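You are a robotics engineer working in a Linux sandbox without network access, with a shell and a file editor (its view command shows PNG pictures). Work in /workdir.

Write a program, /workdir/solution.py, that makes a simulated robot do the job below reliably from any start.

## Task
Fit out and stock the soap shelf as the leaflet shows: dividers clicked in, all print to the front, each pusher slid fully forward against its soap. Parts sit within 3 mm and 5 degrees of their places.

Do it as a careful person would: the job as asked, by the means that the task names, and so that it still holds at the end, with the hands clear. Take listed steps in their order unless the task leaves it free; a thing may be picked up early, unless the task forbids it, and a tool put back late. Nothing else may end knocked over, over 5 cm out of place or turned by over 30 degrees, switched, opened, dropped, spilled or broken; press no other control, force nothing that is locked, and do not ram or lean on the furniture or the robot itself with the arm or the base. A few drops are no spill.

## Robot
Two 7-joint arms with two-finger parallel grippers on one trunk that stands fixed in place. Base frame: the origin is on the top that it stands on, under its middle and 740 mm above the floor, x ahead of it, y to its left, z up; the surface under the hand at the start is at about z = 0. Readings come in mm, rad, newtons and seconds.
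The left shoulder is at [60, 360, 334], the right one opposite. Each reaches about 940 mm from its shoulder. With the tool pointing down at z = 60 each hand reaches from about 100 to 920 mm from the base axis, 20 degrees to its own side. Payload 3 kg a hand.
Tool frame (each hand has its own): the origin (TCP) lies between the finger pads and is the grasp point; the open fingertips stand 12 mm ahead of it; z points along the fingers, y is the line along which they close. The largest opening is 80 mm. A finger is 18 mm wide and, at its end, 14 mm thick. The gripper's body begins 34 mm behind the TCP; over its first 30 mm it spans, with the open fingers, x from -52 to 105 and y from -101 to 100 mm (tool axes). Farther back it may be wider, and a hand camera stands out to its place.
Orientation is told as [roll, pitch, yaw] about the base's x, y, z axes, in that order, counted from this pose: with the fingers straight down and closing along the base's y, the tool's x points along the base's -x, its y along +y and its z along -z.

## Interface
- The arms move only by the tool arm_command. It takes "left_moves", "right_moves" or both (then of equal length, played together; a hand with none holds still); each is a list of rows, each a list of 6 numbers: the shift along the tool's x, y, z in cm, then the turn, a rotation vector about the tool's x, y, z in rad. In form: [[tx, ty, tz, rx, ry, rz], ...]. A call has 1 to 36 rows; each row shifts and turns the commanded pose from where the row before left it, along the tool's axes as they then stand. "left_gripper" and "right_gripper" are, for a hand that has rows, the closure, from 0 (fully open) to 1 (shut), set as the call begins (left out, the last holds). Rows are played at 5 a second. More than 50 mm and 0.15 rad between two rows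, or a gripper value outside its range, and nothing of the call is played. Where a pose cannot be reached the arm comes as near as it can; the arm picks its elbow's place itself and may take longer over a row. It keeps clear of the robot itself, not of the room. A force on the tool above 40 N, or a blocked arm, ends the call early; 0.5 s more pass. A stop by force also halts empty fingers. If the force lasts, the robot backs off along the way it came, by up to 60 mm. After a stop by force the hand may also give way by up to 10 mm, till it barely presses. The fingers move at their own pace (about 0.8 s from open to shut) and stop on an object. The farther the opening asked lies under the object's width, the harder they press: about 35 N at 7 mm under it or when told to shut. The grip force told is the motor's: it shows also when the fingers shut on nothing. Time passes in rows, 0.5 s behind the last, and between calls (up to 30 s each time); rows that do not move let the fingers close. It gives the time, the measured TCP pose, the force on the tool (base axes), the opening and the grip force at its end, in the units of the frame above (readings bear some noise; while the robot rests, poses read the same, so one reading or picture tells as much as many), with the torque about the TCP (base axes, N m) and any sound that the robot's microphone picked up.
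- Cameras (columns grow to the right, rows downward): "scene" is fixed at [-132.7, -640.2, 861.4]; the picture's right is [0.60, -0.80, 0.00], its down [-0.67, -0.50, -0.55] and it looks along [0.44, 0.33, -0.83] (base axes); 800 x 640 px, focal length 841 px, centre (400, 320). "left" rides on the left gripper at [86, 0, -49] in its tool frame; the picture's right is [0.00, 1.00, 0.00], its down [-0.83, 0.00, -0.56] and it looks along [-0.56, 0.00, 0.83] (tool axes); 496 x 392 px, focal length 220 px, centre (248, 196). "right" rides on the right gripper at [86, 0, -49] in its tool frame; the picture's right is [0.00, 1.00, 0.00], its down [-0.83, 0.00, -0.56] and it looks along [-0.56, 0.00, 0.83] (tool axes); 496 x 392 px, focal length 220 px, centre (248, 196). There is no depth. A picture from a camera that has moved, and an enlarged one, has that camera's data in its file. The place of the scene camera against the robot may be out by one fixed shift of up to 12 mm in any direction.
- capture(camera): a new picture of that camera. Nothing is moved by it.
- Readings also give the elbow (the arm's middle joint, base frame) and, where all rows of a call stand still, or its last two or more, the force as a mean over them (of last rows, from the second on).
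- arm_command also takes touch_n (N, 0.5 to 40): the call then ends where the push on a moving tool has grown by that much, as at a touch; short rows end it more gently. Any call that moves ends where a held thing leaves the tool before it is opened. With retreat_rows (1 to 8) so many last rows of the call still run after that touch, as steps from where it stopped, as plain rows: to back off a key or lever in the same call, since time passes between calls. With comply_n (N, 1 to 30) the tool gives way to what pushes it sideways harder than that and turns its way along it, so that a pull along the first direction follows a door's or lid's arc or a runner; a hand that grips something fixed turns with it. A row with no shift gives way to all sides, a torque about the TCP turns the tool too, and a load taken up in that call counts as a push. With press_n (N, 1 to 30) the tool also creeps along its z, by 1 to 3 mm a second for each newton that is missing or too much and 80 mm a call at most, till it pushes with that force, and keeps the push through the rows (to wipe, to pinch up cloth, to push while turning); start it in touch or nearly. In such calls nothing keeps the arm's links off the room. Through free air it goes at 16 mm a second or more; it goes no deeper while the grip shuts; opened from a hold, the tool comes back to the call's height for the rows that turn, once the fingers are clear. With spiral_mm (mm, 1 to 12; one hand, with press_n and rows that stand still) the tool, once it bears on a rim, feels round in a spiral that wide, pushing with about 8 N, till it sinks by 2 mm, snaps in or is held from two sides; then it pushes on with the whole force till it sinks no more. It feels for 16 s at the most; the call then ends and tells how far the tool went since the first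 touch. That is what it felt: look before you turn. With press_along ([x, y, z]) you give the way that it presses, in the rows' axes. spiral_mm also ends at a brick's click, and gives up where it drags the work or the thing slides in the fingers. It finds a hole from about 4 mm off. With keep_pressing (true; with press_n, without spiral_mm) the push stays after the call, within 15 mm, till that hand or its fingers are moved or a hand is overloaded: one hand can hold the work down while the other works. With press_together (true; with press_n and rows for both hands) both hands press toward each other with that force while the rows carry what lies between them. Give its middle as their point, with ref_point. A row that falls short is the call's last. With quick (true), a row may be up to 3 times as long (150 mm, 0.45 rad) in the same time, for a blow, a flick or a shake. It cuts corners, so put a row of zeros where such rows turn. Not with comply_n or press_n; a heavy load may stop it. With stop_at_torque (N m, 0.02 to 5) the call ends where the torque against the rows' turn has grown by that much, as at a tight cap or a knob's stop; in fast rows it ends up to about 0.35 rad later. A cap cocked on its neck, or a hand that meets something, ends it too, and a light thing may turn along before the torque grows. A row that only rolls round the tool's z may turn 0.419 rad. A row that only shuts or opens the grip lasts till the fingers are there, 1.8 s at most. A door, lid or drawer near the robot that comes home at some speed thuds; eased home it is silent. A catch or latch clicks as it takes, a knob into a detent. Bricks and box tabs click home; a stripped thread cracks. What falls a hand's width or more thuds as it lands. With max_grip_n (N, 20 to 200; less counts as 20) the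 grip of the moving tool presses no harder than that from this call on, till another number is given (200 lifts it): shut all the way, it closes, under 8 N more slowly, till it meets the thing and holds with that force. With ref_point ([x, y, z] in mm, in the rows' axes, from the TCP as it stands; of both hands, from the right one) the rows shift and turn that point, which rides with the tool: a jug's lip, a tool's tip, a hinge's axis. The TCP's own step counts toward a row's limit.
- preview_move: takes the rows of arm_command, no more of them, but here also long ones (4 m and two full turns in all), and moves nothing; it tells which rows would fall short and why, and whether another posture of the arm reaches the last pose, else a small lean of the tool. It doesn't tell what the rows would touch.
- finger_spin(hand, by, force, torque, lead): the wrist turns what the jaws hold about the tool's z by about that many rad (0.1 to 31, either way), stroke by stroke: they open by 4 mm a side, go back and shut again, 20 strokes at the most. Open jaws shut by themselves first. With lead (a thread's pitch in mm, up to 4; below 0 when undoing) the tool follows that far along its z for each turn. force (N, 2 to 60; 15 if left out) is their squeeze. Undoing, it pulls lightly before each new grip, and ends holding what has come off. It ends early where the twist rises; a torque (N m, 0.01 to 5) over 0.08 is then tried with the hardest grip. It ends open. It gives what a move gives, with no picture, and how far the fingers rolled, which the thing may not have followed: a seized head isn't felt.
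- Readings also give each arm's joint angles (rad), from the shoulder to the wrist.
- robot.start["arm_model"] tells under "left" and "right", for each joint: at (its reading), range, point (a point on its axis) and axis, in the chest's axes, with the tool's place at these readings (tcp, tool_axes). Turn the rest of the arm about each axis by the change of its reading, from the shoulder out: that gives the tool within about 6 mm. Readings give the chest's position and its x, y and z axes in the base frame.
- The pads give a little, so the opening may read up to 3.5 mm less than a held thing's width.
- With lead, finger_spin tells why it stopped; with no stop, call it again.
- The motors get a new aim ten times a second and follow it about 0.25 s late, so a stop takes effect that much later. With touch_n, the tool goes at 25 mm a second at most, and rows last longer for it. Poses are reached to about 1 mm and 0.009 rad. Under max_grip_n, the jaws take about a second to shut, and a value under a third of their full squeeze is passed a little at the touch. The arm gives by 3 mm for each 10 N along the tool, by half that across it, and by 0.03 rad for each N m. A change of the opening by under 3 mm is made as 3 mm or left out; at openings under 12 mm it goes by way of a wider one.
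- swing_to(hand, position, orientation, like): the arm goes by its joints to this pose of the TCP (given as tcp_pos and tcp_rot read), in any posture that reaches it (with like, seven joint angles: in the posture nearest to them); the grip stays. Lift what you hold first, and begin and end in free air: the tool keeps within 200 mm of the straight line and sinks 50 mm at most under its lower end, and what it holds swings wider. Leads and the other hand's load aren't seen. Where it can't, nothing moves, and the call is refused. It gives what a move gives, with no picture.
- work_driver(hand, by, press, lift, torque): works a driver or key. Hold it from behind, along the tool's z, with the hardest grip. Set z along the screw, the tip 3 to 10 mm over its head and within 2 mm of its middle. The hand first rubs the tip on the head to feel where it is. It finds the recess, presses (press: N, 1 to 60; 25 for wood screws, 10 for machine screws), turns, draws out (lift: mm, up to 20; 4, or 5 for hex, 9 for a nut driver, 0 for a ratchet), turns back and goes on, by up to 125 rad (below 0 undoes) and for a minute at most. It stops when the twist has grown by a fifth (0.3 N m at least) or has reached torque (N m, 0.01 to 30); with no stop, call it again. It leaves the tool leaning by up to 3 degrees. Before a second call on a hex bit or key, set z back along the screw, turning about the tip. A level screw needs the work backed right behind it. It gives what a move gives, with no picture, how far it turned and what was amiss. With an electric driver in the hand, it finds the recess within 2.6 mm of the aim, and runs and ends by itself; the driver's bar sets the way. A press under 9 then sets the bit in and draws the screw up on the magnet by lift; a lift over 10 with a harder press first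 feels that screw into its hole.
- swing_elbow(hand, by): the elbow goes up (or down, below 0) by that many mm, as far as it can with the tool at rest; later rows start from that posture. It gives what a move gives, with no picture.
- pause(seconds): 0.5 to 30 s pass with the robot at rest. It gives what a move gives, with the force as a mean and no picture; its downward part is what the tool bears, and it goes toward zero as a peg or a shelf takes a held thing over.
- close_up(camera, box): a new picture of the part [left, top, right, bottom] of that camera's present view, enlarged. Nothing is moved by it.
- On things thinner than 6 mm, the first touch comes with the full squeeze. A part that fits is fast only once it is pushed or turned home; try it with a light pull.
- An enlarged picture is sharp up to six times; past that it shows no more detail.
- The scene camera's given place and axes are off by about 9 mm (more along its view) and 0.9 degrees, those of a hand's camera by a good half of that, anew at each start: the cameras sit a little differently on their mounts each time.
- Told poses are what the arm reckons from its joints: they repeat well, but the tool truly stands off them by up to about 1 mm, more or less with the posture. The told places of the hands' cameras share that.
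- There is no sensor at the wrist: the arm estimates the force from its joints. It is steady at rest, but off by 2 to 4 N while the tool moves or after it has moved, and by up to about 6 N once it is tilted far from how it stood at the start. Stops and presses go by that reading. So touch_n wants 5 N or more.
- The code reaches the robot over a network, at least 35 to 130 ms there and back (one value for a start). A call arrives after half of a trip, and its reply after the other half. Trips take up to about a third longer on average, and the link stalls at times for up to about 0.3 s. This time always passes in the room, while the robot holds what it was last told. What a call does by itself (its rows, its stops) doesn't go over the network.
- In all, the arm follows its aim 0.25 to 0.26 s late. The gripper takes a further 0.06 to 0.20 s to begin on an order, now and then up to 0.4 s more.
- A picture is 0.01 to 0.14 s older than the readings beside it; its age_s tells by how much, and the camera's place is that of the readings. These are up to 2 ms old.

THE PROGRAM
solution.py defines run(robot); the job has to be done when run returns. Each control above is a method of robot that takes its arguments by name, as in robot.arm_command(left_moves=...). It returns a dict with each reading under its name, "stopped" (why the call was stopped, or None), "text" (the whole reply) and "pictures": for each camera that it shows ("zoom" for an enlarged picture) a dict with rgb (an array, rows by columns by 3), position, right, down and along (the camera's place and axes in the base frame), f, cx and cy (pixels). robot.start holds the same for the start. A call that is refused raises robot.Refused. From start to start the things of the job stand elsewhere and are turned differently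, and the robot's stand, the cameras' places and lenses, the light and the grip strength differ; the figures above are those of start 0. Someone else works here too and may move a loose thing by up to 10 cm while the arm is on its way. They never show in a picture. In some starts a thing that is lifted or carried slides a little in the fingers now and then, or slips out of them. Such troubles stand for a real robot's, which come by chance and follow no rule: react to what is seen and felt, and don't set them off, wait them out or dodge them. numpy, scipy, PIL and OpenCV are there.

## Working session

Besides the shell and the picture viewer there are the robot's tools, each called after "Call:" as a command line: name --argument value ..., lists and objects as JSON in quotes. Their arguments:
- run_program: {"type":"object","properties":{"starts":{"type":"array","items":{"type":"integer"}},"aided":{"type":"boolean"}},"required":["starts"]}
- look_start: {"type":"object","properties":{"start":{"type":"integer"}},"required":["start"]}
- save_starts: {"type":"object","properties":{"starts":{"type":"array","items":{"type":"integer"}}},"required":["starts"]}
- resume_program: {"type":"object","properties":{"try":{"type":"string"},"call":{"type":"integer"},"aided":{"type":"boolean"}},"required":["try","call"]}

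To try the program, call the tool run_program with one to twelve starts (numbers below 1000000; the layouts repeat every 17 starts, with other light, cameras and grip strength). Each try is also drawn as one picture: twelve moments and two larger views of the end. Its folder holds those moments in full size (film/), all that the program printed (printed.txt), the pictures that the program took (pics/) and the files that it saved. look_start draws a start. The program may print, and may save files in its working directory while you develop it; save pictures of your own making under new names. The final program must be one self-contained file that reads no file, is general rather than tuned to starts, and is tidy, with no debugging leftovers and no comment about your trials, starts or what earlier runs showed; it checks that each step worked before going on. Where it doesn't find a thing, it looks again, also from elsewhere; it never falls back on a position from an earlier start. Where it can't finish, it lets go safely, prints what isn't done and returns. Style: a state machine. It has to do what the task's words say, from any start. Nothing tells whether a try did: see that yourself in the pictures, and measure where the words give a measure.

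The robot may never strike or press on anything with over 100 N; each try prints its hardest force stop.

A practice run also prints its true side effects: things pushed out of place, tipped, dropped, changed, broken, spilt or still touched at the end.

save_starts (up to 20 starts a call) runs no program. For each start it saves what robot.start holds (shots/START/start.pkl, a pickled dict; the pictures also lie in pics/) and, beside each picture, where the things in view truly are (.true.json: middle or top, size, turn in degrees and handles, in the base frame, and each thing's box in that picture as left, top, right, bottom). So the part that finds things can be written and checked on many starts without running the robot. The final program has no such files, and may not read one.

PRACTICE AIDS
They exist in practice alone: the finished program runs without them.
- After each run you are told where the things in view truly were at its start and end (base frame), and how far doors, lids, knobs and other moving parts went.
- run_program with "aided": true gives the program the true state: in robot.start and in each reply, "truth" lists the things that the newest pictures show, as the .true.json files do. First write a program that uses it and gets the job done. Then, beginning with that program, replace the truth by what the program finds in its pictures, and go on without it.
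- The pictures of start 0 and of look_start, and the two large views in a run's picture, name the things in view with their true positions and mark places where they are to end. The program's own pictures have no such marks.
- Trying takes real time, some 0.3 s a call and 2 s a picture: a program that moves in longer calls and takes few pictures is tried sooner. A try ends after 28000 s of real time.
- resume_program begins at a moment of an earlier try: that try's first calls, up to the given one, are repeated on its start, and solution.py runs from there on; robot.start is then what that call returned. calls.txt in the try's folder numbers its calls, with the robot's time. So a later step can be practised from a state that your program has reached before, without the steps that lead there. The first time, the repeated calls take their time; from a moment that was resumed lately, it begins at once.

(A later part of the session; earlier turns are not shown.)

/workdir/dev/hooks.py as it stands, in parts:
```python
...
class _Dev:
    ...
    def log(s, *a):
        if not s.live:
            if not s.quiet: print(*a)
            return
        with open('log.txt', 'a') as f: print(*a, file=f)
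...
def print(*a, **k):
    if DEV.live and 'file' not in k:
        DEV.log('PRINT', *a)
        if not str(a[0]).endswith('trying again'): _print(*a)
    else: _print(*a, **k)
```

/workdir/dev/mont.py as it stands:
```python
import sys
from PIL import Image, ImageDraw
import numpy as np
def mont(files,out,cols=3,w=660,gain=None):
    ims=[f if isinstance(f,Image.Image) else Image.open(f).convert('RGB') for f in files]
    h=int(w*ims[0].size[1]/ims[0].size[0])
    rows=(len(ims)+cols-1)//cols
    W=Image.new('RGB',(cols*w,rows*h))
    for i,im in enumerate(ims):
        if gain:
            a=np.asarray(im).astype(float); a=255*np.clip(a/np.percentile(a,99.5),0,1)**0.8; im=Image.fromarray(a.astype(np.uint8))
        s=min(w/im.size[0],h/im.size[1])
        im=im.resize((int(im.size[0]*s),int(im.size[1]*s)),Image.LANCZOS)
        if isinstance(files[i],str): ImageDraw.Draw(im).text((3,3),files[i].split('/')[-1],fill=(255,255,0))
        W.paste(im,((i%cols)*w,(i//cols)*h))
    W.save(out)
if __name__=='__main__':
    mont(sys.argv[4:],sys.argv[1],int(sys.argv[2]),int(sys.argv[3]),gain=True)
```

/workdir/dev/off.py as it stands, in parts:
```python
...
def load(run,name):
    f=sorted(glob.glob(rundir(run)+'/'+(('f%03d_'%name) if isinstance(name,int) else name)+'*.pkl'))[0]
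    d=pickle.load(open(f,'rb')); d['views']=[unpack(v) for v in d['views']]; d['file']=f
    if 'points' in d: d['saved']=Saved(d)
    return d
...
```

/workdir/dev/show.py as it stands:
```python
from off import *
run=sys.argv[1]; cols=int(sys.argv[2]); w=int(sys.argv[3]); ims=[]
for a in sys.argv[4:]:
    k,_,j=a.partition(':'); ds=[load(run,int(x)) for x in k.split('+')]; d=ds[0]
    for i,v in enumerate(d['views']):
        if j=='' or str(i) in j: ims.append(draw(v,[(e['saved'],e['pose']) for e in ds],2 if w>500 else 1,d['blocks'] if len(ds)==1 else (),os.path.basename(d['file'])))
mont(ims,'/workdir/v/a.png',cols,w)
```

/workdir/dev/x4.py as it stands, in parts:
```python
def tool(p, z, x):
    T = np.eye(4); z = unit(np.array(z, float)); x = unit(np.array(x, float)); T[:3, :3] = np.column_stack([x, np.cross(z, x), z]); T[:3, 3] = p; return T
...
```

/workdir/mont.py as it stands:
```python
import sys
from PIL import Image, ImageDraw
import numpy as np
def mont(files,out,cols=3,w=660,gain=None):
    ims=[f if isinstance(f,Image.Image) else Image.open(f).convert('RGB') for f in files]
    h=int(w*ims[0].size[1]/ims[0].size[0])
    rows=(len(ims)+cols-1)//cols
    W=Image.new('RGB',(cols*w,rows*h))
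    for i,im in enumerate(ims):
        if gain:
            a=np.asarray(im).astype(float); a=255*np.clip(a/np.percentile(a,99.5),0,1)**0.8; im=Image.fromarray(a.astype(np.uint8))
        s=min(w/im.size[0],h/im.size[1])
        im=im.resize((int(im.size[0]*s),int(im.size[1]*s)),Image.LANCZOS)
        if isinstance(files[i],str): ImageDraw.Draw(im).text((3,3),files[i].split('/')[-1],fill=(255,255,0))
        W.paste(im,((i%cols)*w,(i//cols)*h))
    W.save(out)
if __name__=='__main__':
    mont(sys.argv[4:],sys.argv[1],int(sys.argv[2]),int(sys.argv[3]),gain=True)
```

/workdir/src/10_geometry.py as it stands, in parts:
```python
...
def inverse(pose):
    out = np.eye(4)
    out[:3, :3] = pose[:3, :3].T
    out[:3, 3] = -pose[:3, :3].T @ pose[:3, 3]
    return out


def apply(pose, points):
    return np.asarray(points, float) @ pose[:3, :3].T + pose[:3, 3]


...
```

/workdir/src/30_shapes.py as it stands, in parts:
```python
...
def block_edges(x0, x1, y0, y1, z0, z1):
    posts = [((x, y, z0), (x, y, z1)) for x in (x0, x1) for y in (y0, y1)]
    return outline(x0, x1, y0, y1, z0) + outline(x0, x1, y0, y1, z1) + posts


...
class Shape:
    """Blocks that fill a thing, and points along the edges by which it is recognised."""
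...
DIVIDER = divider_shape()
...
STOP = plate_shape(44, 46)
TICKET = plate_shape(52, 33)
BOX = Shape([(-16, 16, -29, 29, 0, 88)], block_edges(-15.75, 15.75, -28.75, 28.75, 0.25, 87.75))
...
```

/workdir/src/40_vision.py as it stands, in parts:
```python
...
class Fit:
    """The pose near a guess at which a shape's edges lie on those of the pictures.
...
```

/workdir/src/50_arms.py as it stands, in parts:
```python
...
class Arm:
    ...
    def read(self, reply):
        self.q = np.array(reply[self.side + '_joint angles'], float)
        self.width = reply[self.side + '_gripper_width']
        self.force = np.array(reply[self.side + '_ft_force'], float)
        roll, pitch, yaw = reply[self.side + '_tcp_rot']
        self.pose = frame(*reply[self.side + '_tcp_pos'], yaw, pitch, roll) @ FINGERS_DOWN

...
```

```bash
cd /workdir; n=$(grep -n 'did not get where' runs/030_start9/log.txt | head -1 | cut -d: -f1); sed -n "$((n-16)),$((n+16))p" runs/030_start9/log.txt | cut -c1-330; echo; n=$(grep -n 'did not get where' runs/030_start16/log.txt | head -1 | cut -d: -f1); sed -n "$((n-8)),$((n+1))p" runs/030_start16/log.txt | cut -c1-330
```

```text
   pusher left -0.08733148841129079
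== next_step  call 780 t=1126 real=576
== choose  call 780 t=1126 real=576
  plan rose ticket [ 202. -255.] rose ticket cost 6.1 [('right', 'Z/y o9 l5 a0', 0, 121), ('right', 'Z/y o9 l5 a0', 3, 113)]
== approach  call 780 t=1126 real=588
    swing r [395.  53. 208.] [ 1.08  0.05 -0.13  2.48  0.89  0.25  1.03] dq 0.06  
    swing r [ 382. -105.  203.] [ 1.21 -0.16 -0.29  2.72  1.79 -0.13  1.1 ] dq 0.09  
   fit 116 holder sup 0.95 n 510 d [-0.63  0.92  0.51] [0.  0.  4.4]
== grasp  call 786 t=1146 real=594
    glide r [ 200.5 -254.6   63. ] err [ 0.5 -0.2 -0.1] [-2.  2. -5.] F [ 0. -1. -0.] w 68.2  
   fit 117 resting rose ticket sup 0.70 n 168 d [-0.23  0.17  0.42] [ -1.1 -18.6  -1.5]
    glide r [ 200.2 -254.4   54.4] err [ 0.  -0.2 -0.7] [-2.  2. -1.] F [ 2.  0. -0.] w 68.2  
    glide r [ 200.2 -254.4   40.4] err [-0.5 -0.4  0.7] [ 3. -6.  6.] F [-0. -0.  1.] w 68.2 {'touch_n': 7} 
   closed 51.5 [-0.4  0.   0.8] [-0.49  0.28 -0.67  0.    0.01 -0.01]
    glide r [ 199.7 -254.9   71. ] err [ 0.4  0.7 -0.1] [-1.  3.  0.] F [ 2. -0.  0.] w 51.5  
    glide r [ 199.7 -254.9  162. ] err [  0.5   0.6 -91.2] [-0.  2.  0.] F [ 2. -0.  0.] w 51.5  right hand out of reach, approached as far as the arm can: row 1 (row 1: the arm would meet the robot's body; short by 18.0 mm and 0.0 rad)
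TROUBLE the right hand did not get where it should
PRINT the right hand did not get where it should; trying again
== recover  call 793 t=1156 real=598
    glide r [ 200.2 -254.4  100.8] err [ -0.    0.1 -30. ] [0. 0. 0.] F [2. 0. 0.] w 51.5  right hand out of reach, approached as far as the arm can: row 1 (row 1: the arm would meet the robot's body; short by 8.0 mm and 0.0 rad)
    glide r [ 200.2 -254.3  133.1] err [  0.    0.1 -62.3] [0. 0. 0.] F [2. 0. 0.] w 51.5  right hand out of reach, approached as far as the arm can: row 1 (row 1: the arm would meet the robot's body; short by 16.0 mm and 0.0 rad)
TROUBLE the right arm finds no way to its rest
PRINT the right arm finds no way to its rest; trying again
== recover  call 795 t=1158 real=600
    glide r [ 200.2 -254.3  100.8] err [ -0.  -0. -30.] [0. 0. 0.] F [1. 0. 0.] w 51.5  right hand out of reach, approached as far as the arm can: row 1 (row 1: the arm would meet the robot's body; short by 8.0 mm and 0.0 rad)
    glide r [ 200.2 -254.3  132.9] err [  0.    0.1 -62.1] [0. 0. 0.] F [2. 0. 0.] w 51.5  right hand out of reach, approached as far as the arm can: row 1 (row 1: the arm would meet the robot's body; short by 16.0 mm and 0.0 rad)
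TROUBLE the right arm finds no way to its rest
PRINT the right arm finds no way to its rest; trying again
== recover  call 797 t=1160 real=601
    glide r [ 200.2 -254.3  100.8] err [ -0.  -0. -30.] [0. 0. 0.] F [2. 0. 0.] w 51.5  right hand out of reach, approached as far as the arm can: row 1 (row 1: the arm would meet the robot's body; short by 8.0 mm and 0.0 rad)
    glide r [ 200.2 -254.3  132.9] err [  0.    0.1 -62.1] [0. 0. 0.] F [2. 0. 1.] w 51.5  right hand out of reach, approached as far as the arm can: row 1 (row 1: the arm would meet the robot's body; short by 16.0 mm and 0.0 rad)
TROUBLE the right arm finds no way to its rest
PRINT the right arm finds no way to its rest; trying again

    glide r [353.2 216.2 147.9] err [ 0.  -0.6 -0.4] [-2. -7. -0.] F [-1.  1. -0.] w 31.7  
    glide r [353.2 216.2 146.4] err [ 0.  -0.  -0.1] [ 2.  1. -0.] F [0. 0. 0.] w 31.7  
    glide r [353.2 216.2  93.9] err [0.1 0.  5. ] [0. 0. 0.] F [0. 0. 2.] w 31.7 {'touch_n': 7} stopped in row 15 (right hand): TOUCH
   touched rose soap (0, 0) [-0.02  0.02  2.01] 48.0
    glide r [353.3 216.2  93.9] err [0.  0.4 4.8] [-5. -0.  0.] F [-1. -2. 10.] w 31.7 {'touch_n': 10} 
   seated [-0.02  0.01  1.81] 
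== release  call 513 t=716 real=380
    glide r [353.4 216.6 128.7] err [-0.3 -0.4 -5. ] [0. 0. 0.] F [-1. -0. -0.] w 38.7  
TROUBLE the right hand did not get where it should
PRINT the right hand did not get where it should; trying again
```

```bash
cd /workdir; n=$(grep -n 'did not get where' runs/030_start16/log.txt | head -1 | cut -d: -f1); sed -n "$((n-40)),$((n-8))p" runs/030_start16/log.txt | grep -v -e '^refused' -e ' swing' | cut -c1-200; grep -h -A1 'touched.*soap' runs/030*/log.txt | grep touched | awk '{print $(NF-1)}' | tr '\n' ' '; grep -h 'plan .* soap' runs/030*/log.txt | sed 's/.*cost//' | cut -d"'" -f4 | sort | uniq -c
```

```text
== release  call 479 t=668 real=354
    glide l [353.8  85.  129.4] err [0.1 0.3 0.3] [0. 0. 0.] F [ 0. -0. -2.] w 38.7  
    glide l [353.7  85.  198.4] err [-0.1  0.5 -0.5] [0. 0. 0.] F [-0.  1. -2.] w 38.7  
   fit 101 review ocean soap sup 0.95 n 136 d [ 0.44 -0.87  1.43] [-0.2  7.2  4.1]
== next_step  call 483 t=673 real=356
== choose  call 483 t=673 real=356
  plan rose soap [123. 155.] second rose soap cost 1.9 [('right', 'Z/X o17 l0 a0', 0, 125), ('right', 'Z/X o17 l0 a0', 0, 109)]
== approach  call 483 t=673 real=359
   fit 102 resting rose soap sup 0.98 n 187 d [ 1.21 -1.41  0.94] [ 4.8 -1.4 -0.6]
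== grasp  call 491 t=689 real=364
    glide r [121.9 154.1 114. ] err [ 0.2 -0.9  0.4] [-2. -2. -2.] F [-0. -0.  1.] w 47.9  
   fit 103 resting rose soap sup 0.98 n 187 d [ 0.24 -0.38  1.35] [ 1.6 -1.3  5.1]
    glide r [121.4 153.9 105. ] err [-0.4  0.3  0.1] [3. 7. 2.] F [ 0. -0.  1.] w 47.9  
    glide r [121.4 153.9  83. ] err [ 0.1  0.8 -0.4] [-1. -2.  2.] F [-1. -0.  1.] w 47.9 {'touch_n': 7} 
   closed 31.7 [-0.8 -0.7  1. ] [-0.08 -0.76  0.4  -0.    0.   -0.  ]
    glide r [121.5 154.7 112.6] err [-0.3 -0.4  0.1] [0. 0. 0.] F [ 0.  0. -3.] w 31.7  
    glide r [121.5 154.7 207.6] err [ 0.6 -0.   0.4] [ 3. -1.  0.] F [-2. -0. -0.] w 31.7  
== hold  call 498 t=700 real=368
   TRUE rose soap d [-0.2 -0.2 -0.4] tilt 0 believed 0.1 
   fit 104 held rose soap sup 0.98 n 187 d [-0.22 -0.52  1.36] [ 0.5 -7.7 -5.6]
== carry  call 499 t=700 real=369
== insert  call 503 t=705 real=372
   fit 105 shelf sup 0.99 n 480 d [-0.28 -0.66 -0.34] [ 4.1 -1.9 -9.1]
   TRUE rose soap d [-0.1  1.7 -1.1] tilt 0 believed 0.2 
   fit 106 held rose soap sup 0.96 n 187 d [-0.06  0.57  0.09] [ 1.7 -2.8  4.1]
    glide r [353.1 216.3 155.2] err [ 0.7 -0.1 -0.8] [1. 1. 9.] F [ 1.  0. -1.] w 31.7  
   fit 107 shelf sup 0.91 n 539 d [ 0.05 -0.3  -0.57] [ 3.2 -1.6  1.1]
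   TRUE rose soap d [ 0.4  1.  -1.2] tilt 0 believed 0.3 
   fit 108 held rose soap sup 0.97 n 187 d [-0.09  0.59  0.14] [-0.6 -3.4  3.6]
    glide r [353.2 216.2 149.9] err [-0.4  0.6  0.9] [ 2.  1. -0.] F [ 1. -0.  0.] w 31.7  
    glide r [353.2 216.2 147.9] err [ 0.  -0.6 -0.4] [-2. -7. -0.] F [-1.  1. -0.] w 31.7  
1.16] 1.58] 1.92] -0.16] 1.72] 0.11] 1.93] 1.84] 1.47] 1.51] 2.01] 0.89] 0.95] 1.68] 1.71] 1.04] 1.23] 1.89] 1.48] 1.12] ] ] 1.97] 0.81] 1.66] 2.03] ] 1.17] 1.47] 1.94] ] 1.29] 1.46] ] 0.19] 1.04]       3 Z/X o17 l-12 a0
      3 Z/X o17 l-24 a14
      3 Z/X o17 l0 a0
      1 Z/X o17 l12 a-14
      3 Z/X o17 l12 a0
      1 Z/X o17 l24 a-14
      1 Z/X o24 l-12 a0
      4 Z/X o24 l0 a0
      2 Z/X o24 l12 a0
      4 Z/X o24 l24 a0
      1 Z/Y o24 l-12 a0
      1 Z/Y o24 l-12 a8
      1 Z/Y o24 l-24 a0
      1 Z/x o17 l-12 a0
      1 Z/x o17 l-24 a14
      4 Z/x o17 l0 a0
      1 Z/x o17 l12 a0
      2 Z/x o17 l24 a-14
      1 Z/x o24 l-12 a0
      3 Z/x o24 l0 a0
      2 Z/x o24 l12 a0
      1 Z/y o17 l0 a0
      1 Z/y o24 l-36 a0
      1 Z/y o24 l0 a0
```

```bash
cd /workdir; for s in 16 13 3; do awk '/plan sign/{p=1} p' runs/030_start$s/log.txt | grep -E 'plan|fit .*(sign|stand)|TRUE|touched|TROUBLE' | head -12 | cut -c1-150; echo; done
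```

```text
  plan sign [451. 475.] sign cost 0.1 [('left', 'Z/X o21 l0 a0', 0, 121), ('left', 'Z/X o21 l0 a0', 0, 113)]
   fit 162 stand sup 0.49 n 237 d [-1.46  0.   -0.02] [-0.  -0.   3.3]
TROUBLE the sign is not where it was
   fit 163 stand sup 0.82 n 2088 d [-0.89 -0.94  1.04] [0.  0.  2.9]
   fit 164 review sign sup 0.85 n 2088 d [-0.85  0.11  1.46] [ 2.3 22.4  0.3]
  plan sign [450. 474.] sign cost 0.1 [('left', 'Z/X o21 l0 a0', 0, 121), ('left', 'Z/X o21 l0 a0', 0, 113)]
   fit 165 stand sup 0.86 n 239 d [-0.71  4.23 -0.03] [-0.   0.  -2.9]
   fit 166 resting sign sup 0.91 n 452 d [0.77 0.03 0.26] [ 1.9 -6.   4.2]
   TRUE sign d [-0.4 -4.6 -0.7] tilt 0 believed 0.0 OFF
   fit 167 held sign sup 0.88 n 429 d [-0.43  0.01  2.12] [ 2.1 16.6  0.2]
   fit 168 wide sign sup 0.99 n 429 d [-0.57 -4.95  6.22] [17.5 14.3  3. ]
   TRUE sign d [ 0.5 -4.2  0.2] tilt 0 believed 0.2 OFF

  plan sign [585. 293.] sign cost 0.1 [('left', 'Z/X o21 l0 a0', 0, 121), ('left', 'Z/X o21 l0 a0', 0, 113)]
   fit 193 stand sup 0.68 n 231 d [-0.47  5.66 -0.03] [-0.   0.  -1.8]
   fit 194 resting sign sup 0.94 n 413 d [ 1.05 -0.01  0.39] [-7. -5.  2.]
   TRUE sign d [ 0.6 -3.2 -0.1] tilt 0 believed 0.3 OFF
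   fit 195 held sign sup 0.94 n 304 d [ 0.24 -0.06  2.72] [ 7.1 -1.2 -1.4]
   TRUE sign d [-0.2 -3.6 -0.8] tilt 0 believed 0.3 OFF
   fit 197 held sign sup 0.79 n 311 d [ 0.18 -0.2   1.83] [ 2.6 -1.9 -1.2]
   TRUE sign d [-0.2 -3.8 -0.8] tilt 0 believed 0.0 OFF
   fit 199 held sign sup 0.89 n 304 d [0.19 0.12 2.79] [ 8.1 -2.2 -2.9]
   touched sign (0, 0) [-0.02  0.33 14.81] 15.0
   TRUE sign d [ 0.2 -3.3 -0.6] tilt 0 believed 0.3 OFF
   fit 200 held sign sup 0.89 n 308 d [ 0.14 -0.12  2.85] [ 6.1 -3.1 -2.8]

  plan sign [469. 152.] sign cost 0.5 [('left', 'Z/X o21 l0 a0', 0, 121), ('left', 'Z/X o21 l0 a0', 0, 113)]
   fit 148 stand sup 0.74 n 181 d [0.02 0.48 0.04] [0. 0. 2.]
   fit 149 resting sign sup 0.83 n 225 d [-0.67 -0.08  0.21] [ 4.  13.5  4.4]
   TRUE sign d [ 0.  -1.4  0.3] tilt 0 believed 0.4 
   fit 150 held sign sup 0.85 n 156 d [0.25 0.   0.83] [1.4 1.  4.5]
   fit 151 wide sign sup 0.98 n 156 d [ 0.31 -0.    6.22] [1.5 1.2 6.6]
   TRUE sign d [ 0.4 -1.8  0.4] tilt 0 believed 0.1 
   fit 153 held sign sup 0.71 n 157 d [0.2  0.   0.79] [1.  0.8 4.1]
   fit 154 wide sign sup 0.99 n 157 d [ 0.24 -0.    8.41] [-37.4   0.9   6.1]
   TRUE sign d [-0.2  0.9 -8.1] tilt 2 believed 0.2 OFF
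   fit 156 held sign sup 0.98 n 119 d [ 0.06  0.   -0.3 ] [0.5 0.5 0.7]
   touched sign (0, 0) [ 2.76 -5.51 27.56] 15.0
```

```bash
cd /workdir/dev; python3 show.py 030_start16 3 500 165 166 167 && cp ../v/a.png ../v/b.png; python3 show.py 030_start3 3 500 148 149 154; python3 -c "
from PIL import Image
a=Image.open('/workdir/v/b.png');b=Image.open('/workdir/v/a.png');c=Image.new('RGB',(a.width,a.height+b.height));c.paste(a,(0,0));c.paste(b,(0,a.height));c.save('/workdir/v/a.png')"; python3 -c "
import pickle
print([t for t in pickle.load(open('/workdir/runs/030_start16/end_truth.pkl','rb')) if 'sign' in t['name']])"
```

```text
[{'name': 'offer sign', 'centre': [433.0, 151.0, 90.0], 'size': [200.0, 4.0, 155.0], 'yaw': -90.0, 'tilt': 1, 'foot_top_z': [12.0, 167.0]}]
```

View /workdir/v/a.png

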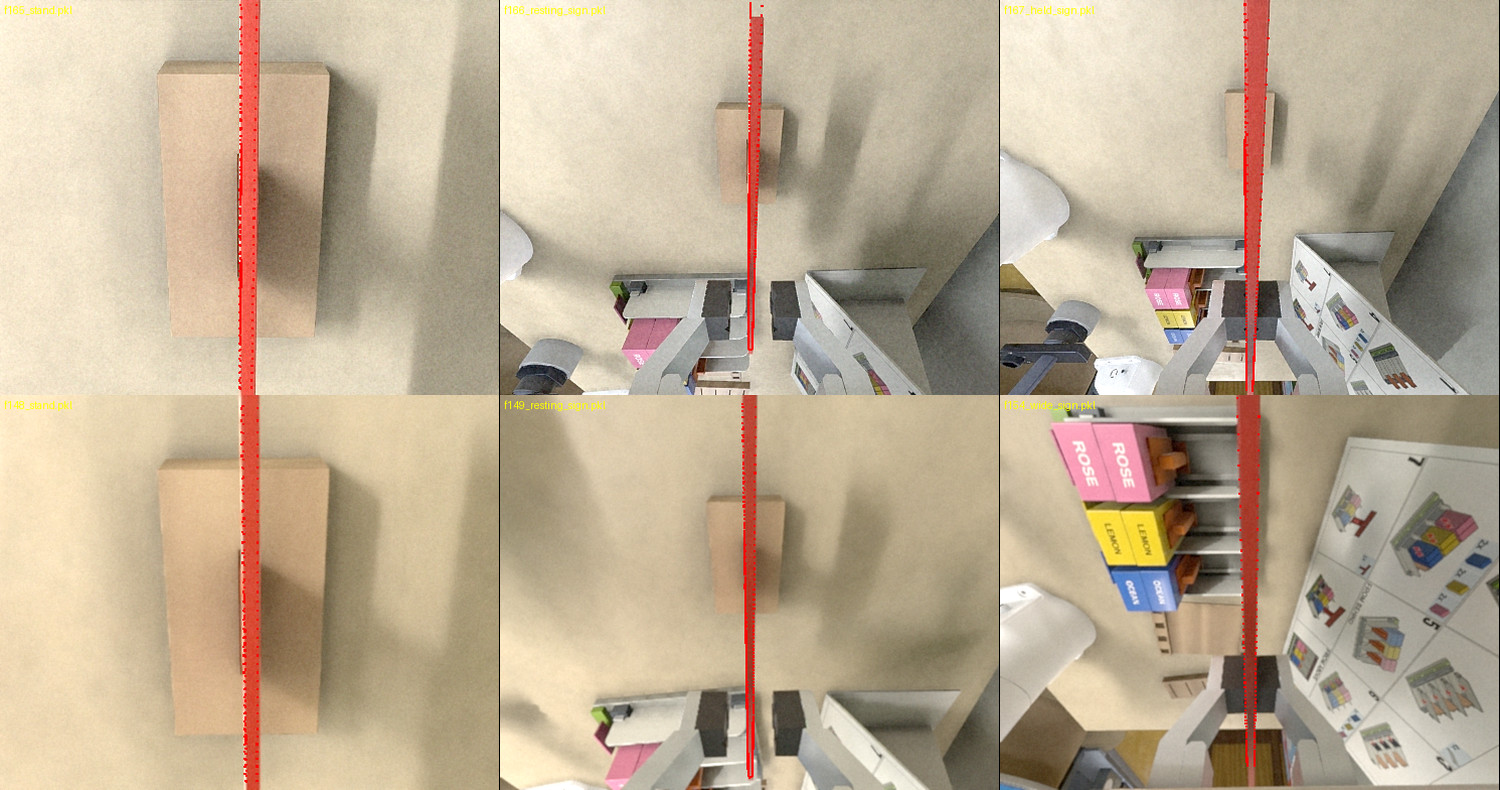

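```bash
cd /workdir; cat > dev/seats.py <<'EOF'
import re,glob,sys,numpy as np,collections
S=collections.defaultdict(list); np.set_printoptions(precision=1,suppress=True)
for f in sorted(sum((glob.glob('/workdir/runs/%s*/log.txt'%r) for r in sys.argv[1:]),[])):
    st=prev=None;k=0;lab=''
    for l in open(f):
        if l.startswith('=='): prev,st=st,l.split()[1];k=0
        if ' plan ' in l: lab=l.split("'")[3][:3]
        if ' onward ' in l: lab=l.split("'")[3][:3]
        m=re.match(r'\s+TRUE (.*) d \[(.*)\]',l)
        if m and st in('hold','insert'):
            d=np.array(m[2].split(),float); kind=m[1].split()[-1]
            if np.linalg.norm(d)<12: S[kind,lab if kind=='ticket' else '',st+('<'+prev if st=='hold' else str(min(k,1)))].append(d)
            k+=1
for k in sorted(S):
    a=np.array(S[k])
    if len(a)>2: print(k,len(a),a.mean(0),a.std(0),'max',abs(a).max(0))
EOF
python3 dev/seats.py 024 025 030; grep -h -A3 SLID runs/02[345]*/log.txt runs/030*/log.txt | grep -E 'SLID|TRUE' | head; grep -B1 -h SLID runs/02[345]*/log.txt runs/030*/log.txt | grep wide;  for s in 16 13 3; do grep -E 'plan|closed' runs/030_start$s/log.txt | awk '/plan/{n=$2 $3} /closed/{printf "%s:%s ", substr(n,1,6),$2}'; echo; done
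```

```text
('divider', '', 'hold<grasp') 34 [-0.9  0.  -0.5] [2.1 0.3 0.9] max [11.6  0.7  4.8]
('divider', '', 'insert0') 33 [-0.4 -0.1 -0.4] [0.9 0.5 1. ] max [1.8 1.  5. ]
('divider', '', 'insert1') 34 [-0.5  0.1 -0.5] [0.9 0.4 0.9] max [2.4 0.8 4.3]
('sign', '', 'hold<grasp') 5 [ 0.  -1.7 -0.1] [0.3 1.9 0.4] max [0.6 4.6 0.7]
('sign', '', 'insert0') 6 [ 0.2 -1.5 -1.1] [0.4 1.9 2.1] max [0.5 4.2 5.6]
('sign', '', 'insert1') 28 [-0.  -0.2 -3.8] [0.3 3.5 2.8] max [0.6 7.7 8.1]
('soap', '', 'hold<grasp') 60 [-0.1  0.3  0. ] [0.6 1.1 0.3] max [1.8 3.  0.7]
('soap', '', 'hold<hand_over') 10 [ 0.2 -0.4 -0.5] [0.3 0.8 1.2] max [0.6 1.4 2.7]
('soap', '', 'hold<recover') 6 [-0.7  0.2 -1.1] [0.5 0.4 0.3] max [1.5 0.8 1.4]
('soap', '', 'insert0') 60 [-0.1  0.4 -0.9] [0.6 1.4 1.1] max [2.  3.1 7.4]
('soap', '', 'insert1') 60 [-0.1  0.3 -0.7] [0.6 1.3 0.7] max [1.8 2.8 2.1]
('stop', '', 'hold<grasp') 30 [-0.   0.3 -0.4] [0.3 1.6 0.3] max [0.7 3.1 1.1]
('stop', '', 'insert0') 30 [ 0.2  0.1 -1.2] [0.6 1.4 1.4] max [1.2 2.9 7.2]
('stop', '', 'insert1') 31 [ 0.2  0.  -1.2] [0.6 1.4 1.3] max [1.2 2.5 6.6]
('ticket', 'X/y', 'hold<grasp') 13 [-0.1  0.1 -1.2] [0.4 0.3 0.5] max [0.7 0.5 1.9]
('ticket', 'X/y', 'hold<show') 13 [ 0.  -0.4  0. ] [1.1 0.5 1.5] max [2.2 1.3 5. ]
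('ticket', 'Z/Y', 'hold<grasp') 9 [-1.7 -0.1 -0.2] [0.7 0.4 0.5] max [3.3 0.7 1.1]
('ticket', 'Z/Y', 'hold<hand_over') 4 [-0.5 -0.4 -1.2] [0.3 0.6 0.6] max [0.7 1.4 2. ]
('ticket', 'Z/Y', 'hold<recover') 4 [-1.8  0.2  0.5] [2.8 0.6 0.6] max [5.3 1.2 1.2]
('ticket', 'Z/Y', 'insert0') 13 [-1.4  0.2 -1.5] [0.6 0.5 1.6] max [2.3 0.9 6.4]
('ticket', 'Z/Y', 'insert1') 14 [-1.4  0.3 -1.2] [0.7 0.3 0.5] max [2.3 0.8 2.1]
('ticket', 'Z/y', 'hold<carry') 44 [ 1.4 -0.1 -1.1] [0.6 0.6 1.1] max [2.8 1.3 5. ]
('ticket', 'Z/y', 'hold<grasp') 20 [ 1.4  0.3 -0.2] [0.5 0.4 0.7] max [2.7 1.1 2.5]
('ticket', 'Z/y', 'hold<hand_over') 33 [ 0.9 -0.1 -0.8] [0.4 0.3 0.7] max [1.6 1.  1.8]
('ticket', 'Z/y', 'hold<recover') 53 [ 1.2 -0.3 -0.7] [0.4 0.3 0.3] max [2.2 1.1 1.7]
('ticket', 'Z/y', 'insert0') 61 [ 1.2 -0.1 -0.8] [0.5 0.4 0.5] max [2.5 1.  3.1]
('ticket', 'Z/y', 'insert1') 8 [ 1.3 -0.1 -1.9] [1.1 0.3 1.4] max [2.6 0.6 3.7]
('ticket', 'x/y', 'hold<grasp') 17 [0.1 0.  1.5] [0.4 0.3 0.5] max [0.8 0.5 2.7]
('ticket', 'z/Y', 'hold<hand_over') 5 [ 0.8 -0.   0.6] [0.5 0.4 0.6] max [1.5 0.6 1.4]
   SLID
   SLID
   SLID
   SLID
   TRUE divider d [-0.3  0.8 -2.5] tilt 2 believed 0.3 OFF
   SLID
   SLID
   SLID
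   TRUE sign d [-0.2  0.9 -8.1] tilt 2 believed 0.2 OFF
   SLID
   fit 066 wide ocean soap sup 0.84 n 151 d [-0.06  0.93  0.08] [-22.4   4.8   1.6]
   fit 156 wide lemon ticket sup 0.88 n 226 d [ 2.11  0.09 -0.18] [ -3.6 196.4   0. ]
   fit 159 wide lemon ticket sup 0.91 n 226 d [ 2.11 -0.07  0.22] [  1.6 270.7  -4.4]
   fit 017 wide divider sup 0.78 n 136 d [-0.46  0.16  2.4 ] [-2.6 42.9 -8.3]
   fit 020 wide divider sup 0.86 n 141 d [ 1.43 -0.06  0.15] [-4.1  0.4 -0.8]
   fit 038 wide front stop sup 0.91 n 178 d [ 0.17 -0.68 -5.02] [ 9.9 -2.1  1.9]
   fit 154 wide sign sup 0.99 n 157 d [ 0.24 -0.    8.41] [-37.4   0.9   6.1]
   fit 167 wide sign sup 0.95 n 119 d [ 0.05  0.06 -1.5 ] [143.    0.7   1.9]
   fit 026 wide divider sup 0.76 n 247 d [-12.18  -0.3    1.44] [-7.3 -8.3 -8.7]
   fit 112 wide ocean soap sup 0.90 n 187 d [-0.    1.22 -6.39] [15.   5.5  2.7]
   fit 134 wide rose ticket sup 0.92 n 229 d [-1.65 -0.23 -4.53] [  4.2 -32.8  -3.5]
   fit 190 wide ocean ticket sup 0.88 n 210 d [ 1.53 -0.05 -0.24] [  0.2 -18.6   1.6]
   fit 223 wide ocean ticket sup 0.86 n 212 d [ 1.41 -0.05 -0.02] [  0.3 -17.5   1.4]
   fit 242 wide ocean ticket sup 0.95 n 232 d [ 1.14 -0.3  -0.29] [-2.4 46.4  7.5]
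   fit 306 wide ocean ticket sup 0.83 n 212 d [ 1.73 -0.04  0.  ] [  0.2 -23.4   1.8]
divide:2.3 divide:2.3 divide:2.2 divide:2.3 divide:2.5 fronts:2.9 fronts:2.9 fronts:2.9 oceans:31.9 lemons:31.9 roseso:31.9 oceans:31.7 roseso:31.7 lemons:31.9 roseti:51.7 oceant:51.5 lemont:50.9 sign[4:3.1 
divide:2.2 divide:2.2 divide:2.2 divide:2.6 fronts:2.9 fronts:3.1 fronts:2.9 oceans:31.9 lemons:31.9 roseso:31.9 oceans:57.9 lemons:31.7 roseso:57.9 roseso:31.9 roseso:31.7 oceant:51.5 roseti:51.5 roseti:51.5 roseti:51.5 lemont:51.0 sign[5:3.3 
divide:2.1 divide:2.4 divide:2.1 divide:2.4 fronts:2.7 fronts:2.7 fronts:2.7 fronts:2.7 fronts:2.7 oceans:31.8 lemons:31.8 roseso:31.8 oceans:31.5 lemons:31.8 roseso:31.5 roseti:51.0 oceant:51.6 lemont:51.0 sign[4:3.0 
```

```bash
cd /workdir; cat dev/t33.py; grep -h -E 'touched|complied' runs/030*/log.txt | grep -v soap | awk '/touched/{printf "\n%s %s %s%s h=%s",$2,$3,$4,$5,$(NF-1)} /complied/{printf " -> %s %s %s",$2,$3,$4}' | grep -E 'ticket|stop' | cut -c1-90 | head -50
```

```text
from off import *
items=[]
for s in (1,2,9,13):
    T=[t for t in LAY[str(s)]['things'] if 'soap box' in t['name']]
    for f in sorted(glob.glob('/workdir/runs/024_start%d/f*resting*soap.pkl'%s)):
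        d=load('024_start%d'%s,int(os.path.basename(f)[1:4])); t=min(T,key=lambda t:np.linalg.norm(t['centre'][:2]-d['pose'][:2,3]))
        if np.linalg.norm(t['centre'][:2]-d['pose'][:2,3])<6: items.append((d,t))
print(len(items))
for inset in (0,0.3,0.5,0.8):
  for zs in (1,0.05):
    S=Shape([(-16+inset,16-inset,-29+inset,29-inset,inset,88-inset)]); E=[]
    for d,t in items:
        sp=d['spread'].copy(); sp[2]=zs
        f=Fit(d['views'],S,d['guess'],sp,d['blocks'],d['pivot']); mid=apply(f.pose,(0,0,44)); v=d['views'][0]
        ax=unit(v.tool[:3,0]*(1,1,0)); e=np.array(t['centre'])-mid
        E.append((e@ax,e@np.cross(Z,ax),e[2],f.support,d['spread'][0]<5))
    E=np.array(E); print(inset,zs,'near',E[E[:,4]>0,:4].mean(0),E[E[:,4]>0,:3].std(0),'far',E[E[:,4]==0,:4].mean(0),E[E[:,4]==0,:3].std(0))
front stop (0,0) h=13.43] -> [0. 0.6 6.32]
front stop (0,0) h=]
front stop (0,0) h=]
ocean ticket (0,0) h=] -> [-1.33 0.14 3.51]
rose ticket (0,0) h=0.62]
lemon ticket (0,0) h=9.38] -> [-0.08 -0.34 2.38]
front stop (0,0) h=2.25]
front stop (0,0) h=1.67]
front stop (0,0) h=1.63]
rose ticket (0,0) h=7.57] -> [1.14 0.89 7.08]
rose ticket (0,1.6) h=9.97] -> [0.51 0.13 2.57]
ocean ticket (0,0) h=1.19]
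lemon ticket (0,0) h=9.08] -> [-0.84 0.03 4.98]
front stop (0,0) h=14.41] -> [-0.24 -1.45 7.41]
front stop (0,0) h=15.78] -> [ 0.25 -0.03
front stop (0,0) h=1.08]
rose ticket (0,0) h=11.34] -> [-0.07 0.11 3.33]
ocean ticket (0,0) h=1.01]
lemon ticket (0,0) h=13.51] -> [ 0.84 0.39
lemon ticket (0,1.6) h=12.51] -> [ 0.49 1.21
lemon ticket (0,-1.6) h=6.41]
front stop (0,0) h=1.11]
front stop (0,0) h=1.36]
front stop (0,0) h=0.92]
rose ticket (0,0) h=9.89] -> [1.16 0.42 2.69]
front stop (0,0) h=16.24] -> [ 0.38 1.03
front stop (0,1.6) h=15.02] -> [-0.11 2.03 7.53]
front stop (0,0) h=-0.05]
front stop (0,0) h=1.67]
rose ticket (0,0) h=1.45]
front stop (0,0) h=1.17]
front stop (0,0) h=2.83]
front stop (0,0) h=1.84]
```

```bash
cd /workdir/dev; cat > t35.py <<'EOF'
from off import *
import re
kind=sys.argv[1]; items=[]
base={'ticket':TICKET,'stop':STOP,'soap':BOX,'divider':DIVIDER}[kind]
for run in sorted(glob.glob('/workdir/runs/030*')+glob.glob('/workdir/runs/025*')+glob.glob('/workdir/runs/024*')):
    L=open(run+'/log.txt').read().split('\n'); n=0
    for a,b in zip(L,L[1:]):
        m=re.match(r'\s+TRUE (.*) d \[(.*)\]',a); k=re.match(r'\s+fit (\d+) held .* sup (\S+) n (\d+)',b)
        if m and k and m[1].endswith(kind) and int(k[3])>60:
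            d=load(run.split('/')[-1],int(k[1])); e=np.array(m[2].split(),float); v=d['views'][0]
            loc=inverse(v.tool)@d['guess']
            if np.linalg.norm(e)<4 and np.linalg.norm(loc[:3,3])<100 and abs(loc[2,2])>0.9 and n<9:
                n+=1; items.append((d,apply(d['guess'],base.middle+e)))
print(len(items))
def plate(w,h,ix,iy,iz):
    block=(-1.5,1.5,-w/2,w/2,0,h); inner=(-1.5+ix,1.5-ix,-w/2+iy,w/2-iy,iz,h-iz)
    corners=[((-0.8,y,z),(0.8,y,z)) for y in(.27-w/2,w/2-.27) for z in(.27,h-.27)]
    return Shape([block],[e for e in block_edges(*inner) if e[0][0]==e[1][0]]+5*corners,1.0)
for ins in eval(sys.argv[2]):
    S=plate(*base.high[1:]*(2,1),*ins) if kind in('ticket','stop') else base; E=[]
    for d,t in items:
        sp=d['spread']*np.r_[2,2,2,1,1,1]
        f=Fit(d['views'],S,d['guess'],sp,d['blocks'],d['pivot']); v=d['views'][0]
        E.append((*((t-apply(f.pose,base.middle))@v.tool[:3,:3]),f.support,*((t-apply(d['guess'],base.middle))@v.tool[:3,:3])))
    E=np.array(E); print(ins,'fit',E[:,:4].mean(0),E[:,:3].std(0),'guess',E[:,4:].mean(0),E[:,4:].std(0))
EOF
export OMP_NUM_THREADS=1 OPENBLAS_NUM_THREADS=1
(python3 t35.py ticket "[(0,0,0),(.27,.15,.27),(.27,.27,.27),(.27,0,.27),(0,.3,.3)]" > /tmp/a.txt 2>&1 &  python3 t35.py stop "[(0,0,0),(.27,.15,.27),(.1,.27,.27)]" > /tmp/b.txt 2>&1; python3 t35.py soap "[0]" >> /tmp/b.txt 2>&1; python3 t35.py divider "[0]" >> /tmp/b.txt 2>&1; wait); cat /tmp/a.txt /tmp/b.txt
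```

```text
80
(0, 0, 0) fit [1.23 0.13 0.91 0.83] [0.61 0.5  0.48] guess [1.18 0.08 0.79] [0.76 0.45 0.76]
(0.27, 0.15, 0.27) fit [0.41 0.13 1.44 0.91] [0.62 0.5  0.44] guess [1.18 0.08 0.79] [0.76 0.45 0.76]
(0.27, 0.27, 0.27) fit [0.13 0.14 1.64 0.92] [0.55 0.51 0.41] guess [1.18 0.08 0.79] [0.76 0.45 0.76]
(0.27, 0, 0.27) fit [0.57 0.15 1.35 0.87] [0.71 0.52 0.52] guess [1.18 0.08 0.79] [0.76 0.45 0.76]
(0, 0.3, 0.3) fit [0.37 0.12 1.5  0.92] [0.59 0.49 0.42] guess [1.18 0.08 0.79] [0.76 0.45 0.76]
74
(0, 0, 0) fit [1.22 0.14 1.1  0.92] [0.89 0.53 0.63] guess [1.33 0.09 0.91] [0.66 0.49 0.57]
(0.27, 0.15, 0.27) fit [0.88 0.17 1.27 0.83] [1.   0.54 0.63] guess [1.33 0.09 0.91] [0.66 0.49 0.57]
(0.1, 0.27, 0.27) fit [0.98 0.14 1.28 0.9 ] [1.   0.54 0.69] guess [1.33 0.09 0.91] [0.66 0.49 0.57]
90
0 fit [0.64 0.1  1.19 0.94] [0.54 0.53 0.48] guess [1.21 0.05 0.6 ] [0.68 0.47 0.7 ]
90
0 fit [0.85 0.05 1.54 0.86] [0.98 0.48 1.46] guess [0.63 0.06 0.4 ] [0.85 0.39 0.56]
```

```bash
cd /workdir; python3 -c "
import json
L=json.load(open('v/layouts.json'))
print([t for t in L['3']['things'] if 'sign' in t['name']])
import pickle,glob
for f in glob.glob('runs/030*/end_truth.pkl'): print([t for t in pickle.load(open(f,'rb')) if 'sign holder' in t['name']])
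"; tail -42 runs/030_start6/log.txt | grep -v -e '^refused' -e ' swing' | cut -c1-220;  grep -n -E 'TROUBLE' runs/030_start6/log.txt | tail -3
```

```text
[{'name': 'offer sign', 'centre': [468.0, 151.0, 82.0], 'size': [200.0, 4.0, 155.0], 'yaw': -97.0, 'tilt': 1, 'foot_top_z': [4.0, 159.0]}]
[]
[]
[]
[]
[]
[]
   hunt [(0.0, 0.0), (0.0, 0.0), (0.0, 0.33), (0.0, 0.0), (0.0, 0.0), (-0.78, 0.45), (-0.18, 0.23)]
   fit 359 hunt sup 0.00 n 0 d [0. 0. 0.] [0. 0. 0.]
   hunt [(-0.19, 0.32), (-0.17, 0.46), (-0.19, 0.57), (-0.18, 0.46), (-0.17, 0.47), (-0.25, 0.0), (0.0, 0.0)]
   fit 360 hunt sup 0.00 n 0 d [0. 0. 0.] [0. 0. 0.]
   hunt [(-0.16, 0.42), (-0.17, 0.51), (-0.21, 0.58), (-0.16, 0.51), (-0.16, 0.48), (-0.25, 0.0), (0.0, 0.0)]
   fit 361 hunt sup 0.00 n 0 d [0. 0. 0.] [0. 0. 0.]
   hunt [(-0.16, 0.44), (-0.18, 0.43), (-0.17, 0.52), (-0.18, 0.58), (-0.18, 0.28), (-0.25, 0.0), (0.0, 0.0)]
   fit 362 hunt sup 0.00 n 0 d [0. 0. 0.] [0. 0. 0.]
   hunt [(0.05, 0.85), (0.06, 0.87), (0.02, 0.81), (0.01, 0.81), (0.06, 0.85), (-0.75, 0.4), (-0.05, 0.37)]
   fit 363 hunt sup 0.87 n 644 d [ 1.46 -4.17 -2.55] [-100.2  -30.2    9. ]
   hunt [(-0.16, 0.54), (-0.19, 0.4), (-0.17, 0.34), (-0.16, 0.38), (-0.15, 0.49), (-0.25, 0.0), (0.0, 0.0)]
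   fit 364 hunt sup 0.00 n 0 d [0. 0. 0.] [0. 0. 0.]
   hunt [(-0.21, 0.48), (-0.17, 0.5), (-0.17, 0.45), (-0.21, 0.42), (-0.22, 0.43), (-0.25, 0.0), (0.0, 0.0)]
   fit 365 hunt sup 0.00 n 0 d [0. 0. 0.] [0. 0. 0.]
STUCK the ocean ticket is not to be found
PRINT the ocean ticket is not to be found
== give_up  call 2409 t=3617 real=1809
== finish  call 2409 t=3617 real=1809
PRINT Not done: ocean ticket, lemon ticket, sign
VERDICT ['divider ?', 'rose ticket [ 1.4 -0.6 -0.5] tilt 8 yaw 0', 'ocean ticket [ 2.4 17.4  7.5] tilt 21 yaw -3', 'lemon ticket ?', 'sign ?']
1804:TROUBLE the ocean ticket cannot be put in as it is held
1876:TROUBLE the ocean ticket cannot be put in as it is held
1936:TROUBLE the ocean ticket has slipped out of the left hand
```

```bash
cd /workdir; sed -n '1925,1975p' runs/030_start6/log.txt | grep -v -e '^refused' -e ' swing' | cut -c1-220 | head -24; ls runs/030_start6 | grep v_round | tail -9 | tr '\n' ' '; cat dev/t24.py | head -30; cd dev; python3 show.py 030_start6 2 700 363
```

```text
    glide l [182.6  39.7  59. ] err [ 0.7 -0.4  0.1] [-2.  1. -5.] F [1. 2. 1.] w 68.0  stops so far: 3, the hardest at 40 N
   fit 357 resting ocean ticket sup 0.63 n 244 d [-0.29 -0.22  0.24] [ 2.2  6.1 -1.1]
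    glide l [182.3  39.5  50. ] err [ 0.1  0.5 -0. ] [ 7. -2.  5.] F [0. 2. 0.] w 68.0  stops so far: 3, the hardest at 40 N
    glide l [182.3  39.5  40. ] err [-0.2 -0.1 -0. ] [-2.  2. -4.] F [ 0.  3. -0.] w 68.0 {'touch_n': 7} stops so far: 3, the hardest at 40 N
   closed 51.2 [ 0.2  3.1 -0.1] [-0.11  0.09  0.1  -0.   -0.    0.  ]
    glide l [182.2  39.5  69.9] err [-0.2  0.1  0.2] [ 2. -0. -0.] F [ 0.  3. -0.] w 51.2  stops so far: 3, the hardest at 40 N
    glide l [182.2  39.5 164.9] err [-0.3  0.1  0. ] [-2.  0.  0.] F [ 1.  3. -0.] w 51.2  stops so far: 3, the hardest at 40 N
== hold  call 2234 t=3378 real=1717
   TRUE ocean ticket d [ 1.   0.5 -2.5] tilt 0 believed 0.2 OFF
   fit 358 held ocean ticket sup 0.90 n 232 d [ 0.28 -0.35 -2.07] [ 0.4 10.4  3.6]
== carry  call 2235 t=3378 real=1717
TROUBLE the ocean ticket has slipped out of the left hand
PRINT the ocean ticket has slipped out of the left hand; trying again
== recover  call 2239 t=3383 real=1721
    glide l [ 183.2 -244.2  139.2] err [-0.6  0.2 -0.2] [0. 0. 0.] F [1. 1. 0.] w 0.0  stops so far: 3, the hardest at 40 N
    glide l [ 182.6 -244.   139. ] err [ 0.   0.  -0.1] [0. 0. 0.] F [1. 2. 0.] w 0.0  stops so far: 3, the hardest at 40 N
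== next_step  call 2241 t=3388 real=1721
== search  call 2241 t=3388 real=1721
   hunt [(0.0, 0.0), (0.0, 0.0), (0.0, 0.33), (0.0, 0.0), (0.0, 0.0), (-0.78, 0.45), (-0.18, 0.23)]
   fit 359 hunt sup 0.00 n 0 d [0. 0. 0.] [0. 0. 0.]
   hunt [(-0.19, 0.32), (-0.17, 0.46), (-0.19, 0.57), (-0.18, 0.46), (-0.17, 0.47), (-0.25, 0.0), (0.0, 0.0)]
   fit 360 hunt sup 0.00 n 0 d [0. 0. 0.] [0. 0. 0.]
   hunt [(-0.16, 0.42), (-0.17, 0.51), (-0.21, 0.58), (-0.16, 0.51), (-0.16, 0.48), (-0.25, 0.0), (0.0, 0.0)]
   fit 361 hunt sup 0.00 n 0 d [0. 0. 0.] [0. 0. 0.]
v_round2180.pkl v_round2222.pkl v_round2260.pkl v_round2306.pkl v_round2321.pkl v_round2336.pkl v_round2376.pkl v_round2394.pkl v_round2409.pkl from off import *
SH={'divider':DIVIDER,'front_stop':STOP,'sign':SIGN,'ticket':TICKET,'soap':BOX,'shelf':SHELF,'rack':RACK,'holder':HOLDER,'stand':STAND,'leaflet':LEAFLET,'pusher':PUSHER,'post':POST,'boom':BOOM,'base':ARM_BASE,'stop':STOP}
def mk(name,pose,blocks=None):
    name=name.replace('_',' '); sh=SH.get(name.split()[-1]) or Shape(blocks,spacing=500)
    return Thing(name,sh,pose,None,name.split()[0] if name.split()[0] in FLAVOURS else None)
extra=[]; ims=[]; only=sys.argv[2:]
store=rundir(sys.argv[1])+'/found.pkl'; F=pickle.load(open(store,'rb')) if os.path.exists(store) else {}
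for f in sorted(glob.glob(rundir(sys.argv[1])+'/v_[0-9]*.pkl')):
    key=os.path.basename(f)[2:4]; name=os.path.basename(f)[5:-4]
    if only and key not in only:
        if key in F: extra.append(mk(name,F[key]))
        continue
    vs=[unpack(v) for v in pickle.load(open(f,'rb'))['views']]; k=pickle.load(open(f.replace('v_','k_'),'rb'))
    things=[mk(n,p,b) for n,fl,p,b in k['things']]+extra; part=mk(name,None)
    t0=time.time(); h=Hunt(vs,part,things); t1=time.time(); pose=h.run(k['at'],200,[])
    if pose is None: print(key,'NONE'); pose=frame(*k['at'])
    fit=Fit(vs,part.shape,pose,(.1,.1,.1,0,0,0),h.blocks); s=0
    c=apply(fit.pose,part.shape.middle); tr=min([t for t in k['truth'] if t['name'].split()[0] in name.split('_')+['offer'] and (('ticket' in t['name'])==('ticket' in name))],key=lambda t:np.linalg.norm(c-t['centre']))
    print(key,name,'%.1fs %.1fs'%(t1-t0,time.time()-t1),'score %.2f sup %.2f'%(s,fit.support),'err',c-tr['centre'],'tilt %.0f'%np.degrees(np.arccos(fit.pose[2,2])),tr['tilt'],flush=True)
    F[key]=fit.pose; extra.append(mk(name,fit.pose))
    for i in (range(len(vs)) if len(only)==1 else [0]): ims+=[draw(vs[i],[(part.shape,fit.pose)],1,h.blocks,key),gray((h.maps[i][1]+1.2)/2.2)]
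pickle.dump(F,open(store,'wb')); mont(ims,'/workdir/v/a.png',4 if len(ims)<13 else 6,400 if len(ims)<13 else 300)
```

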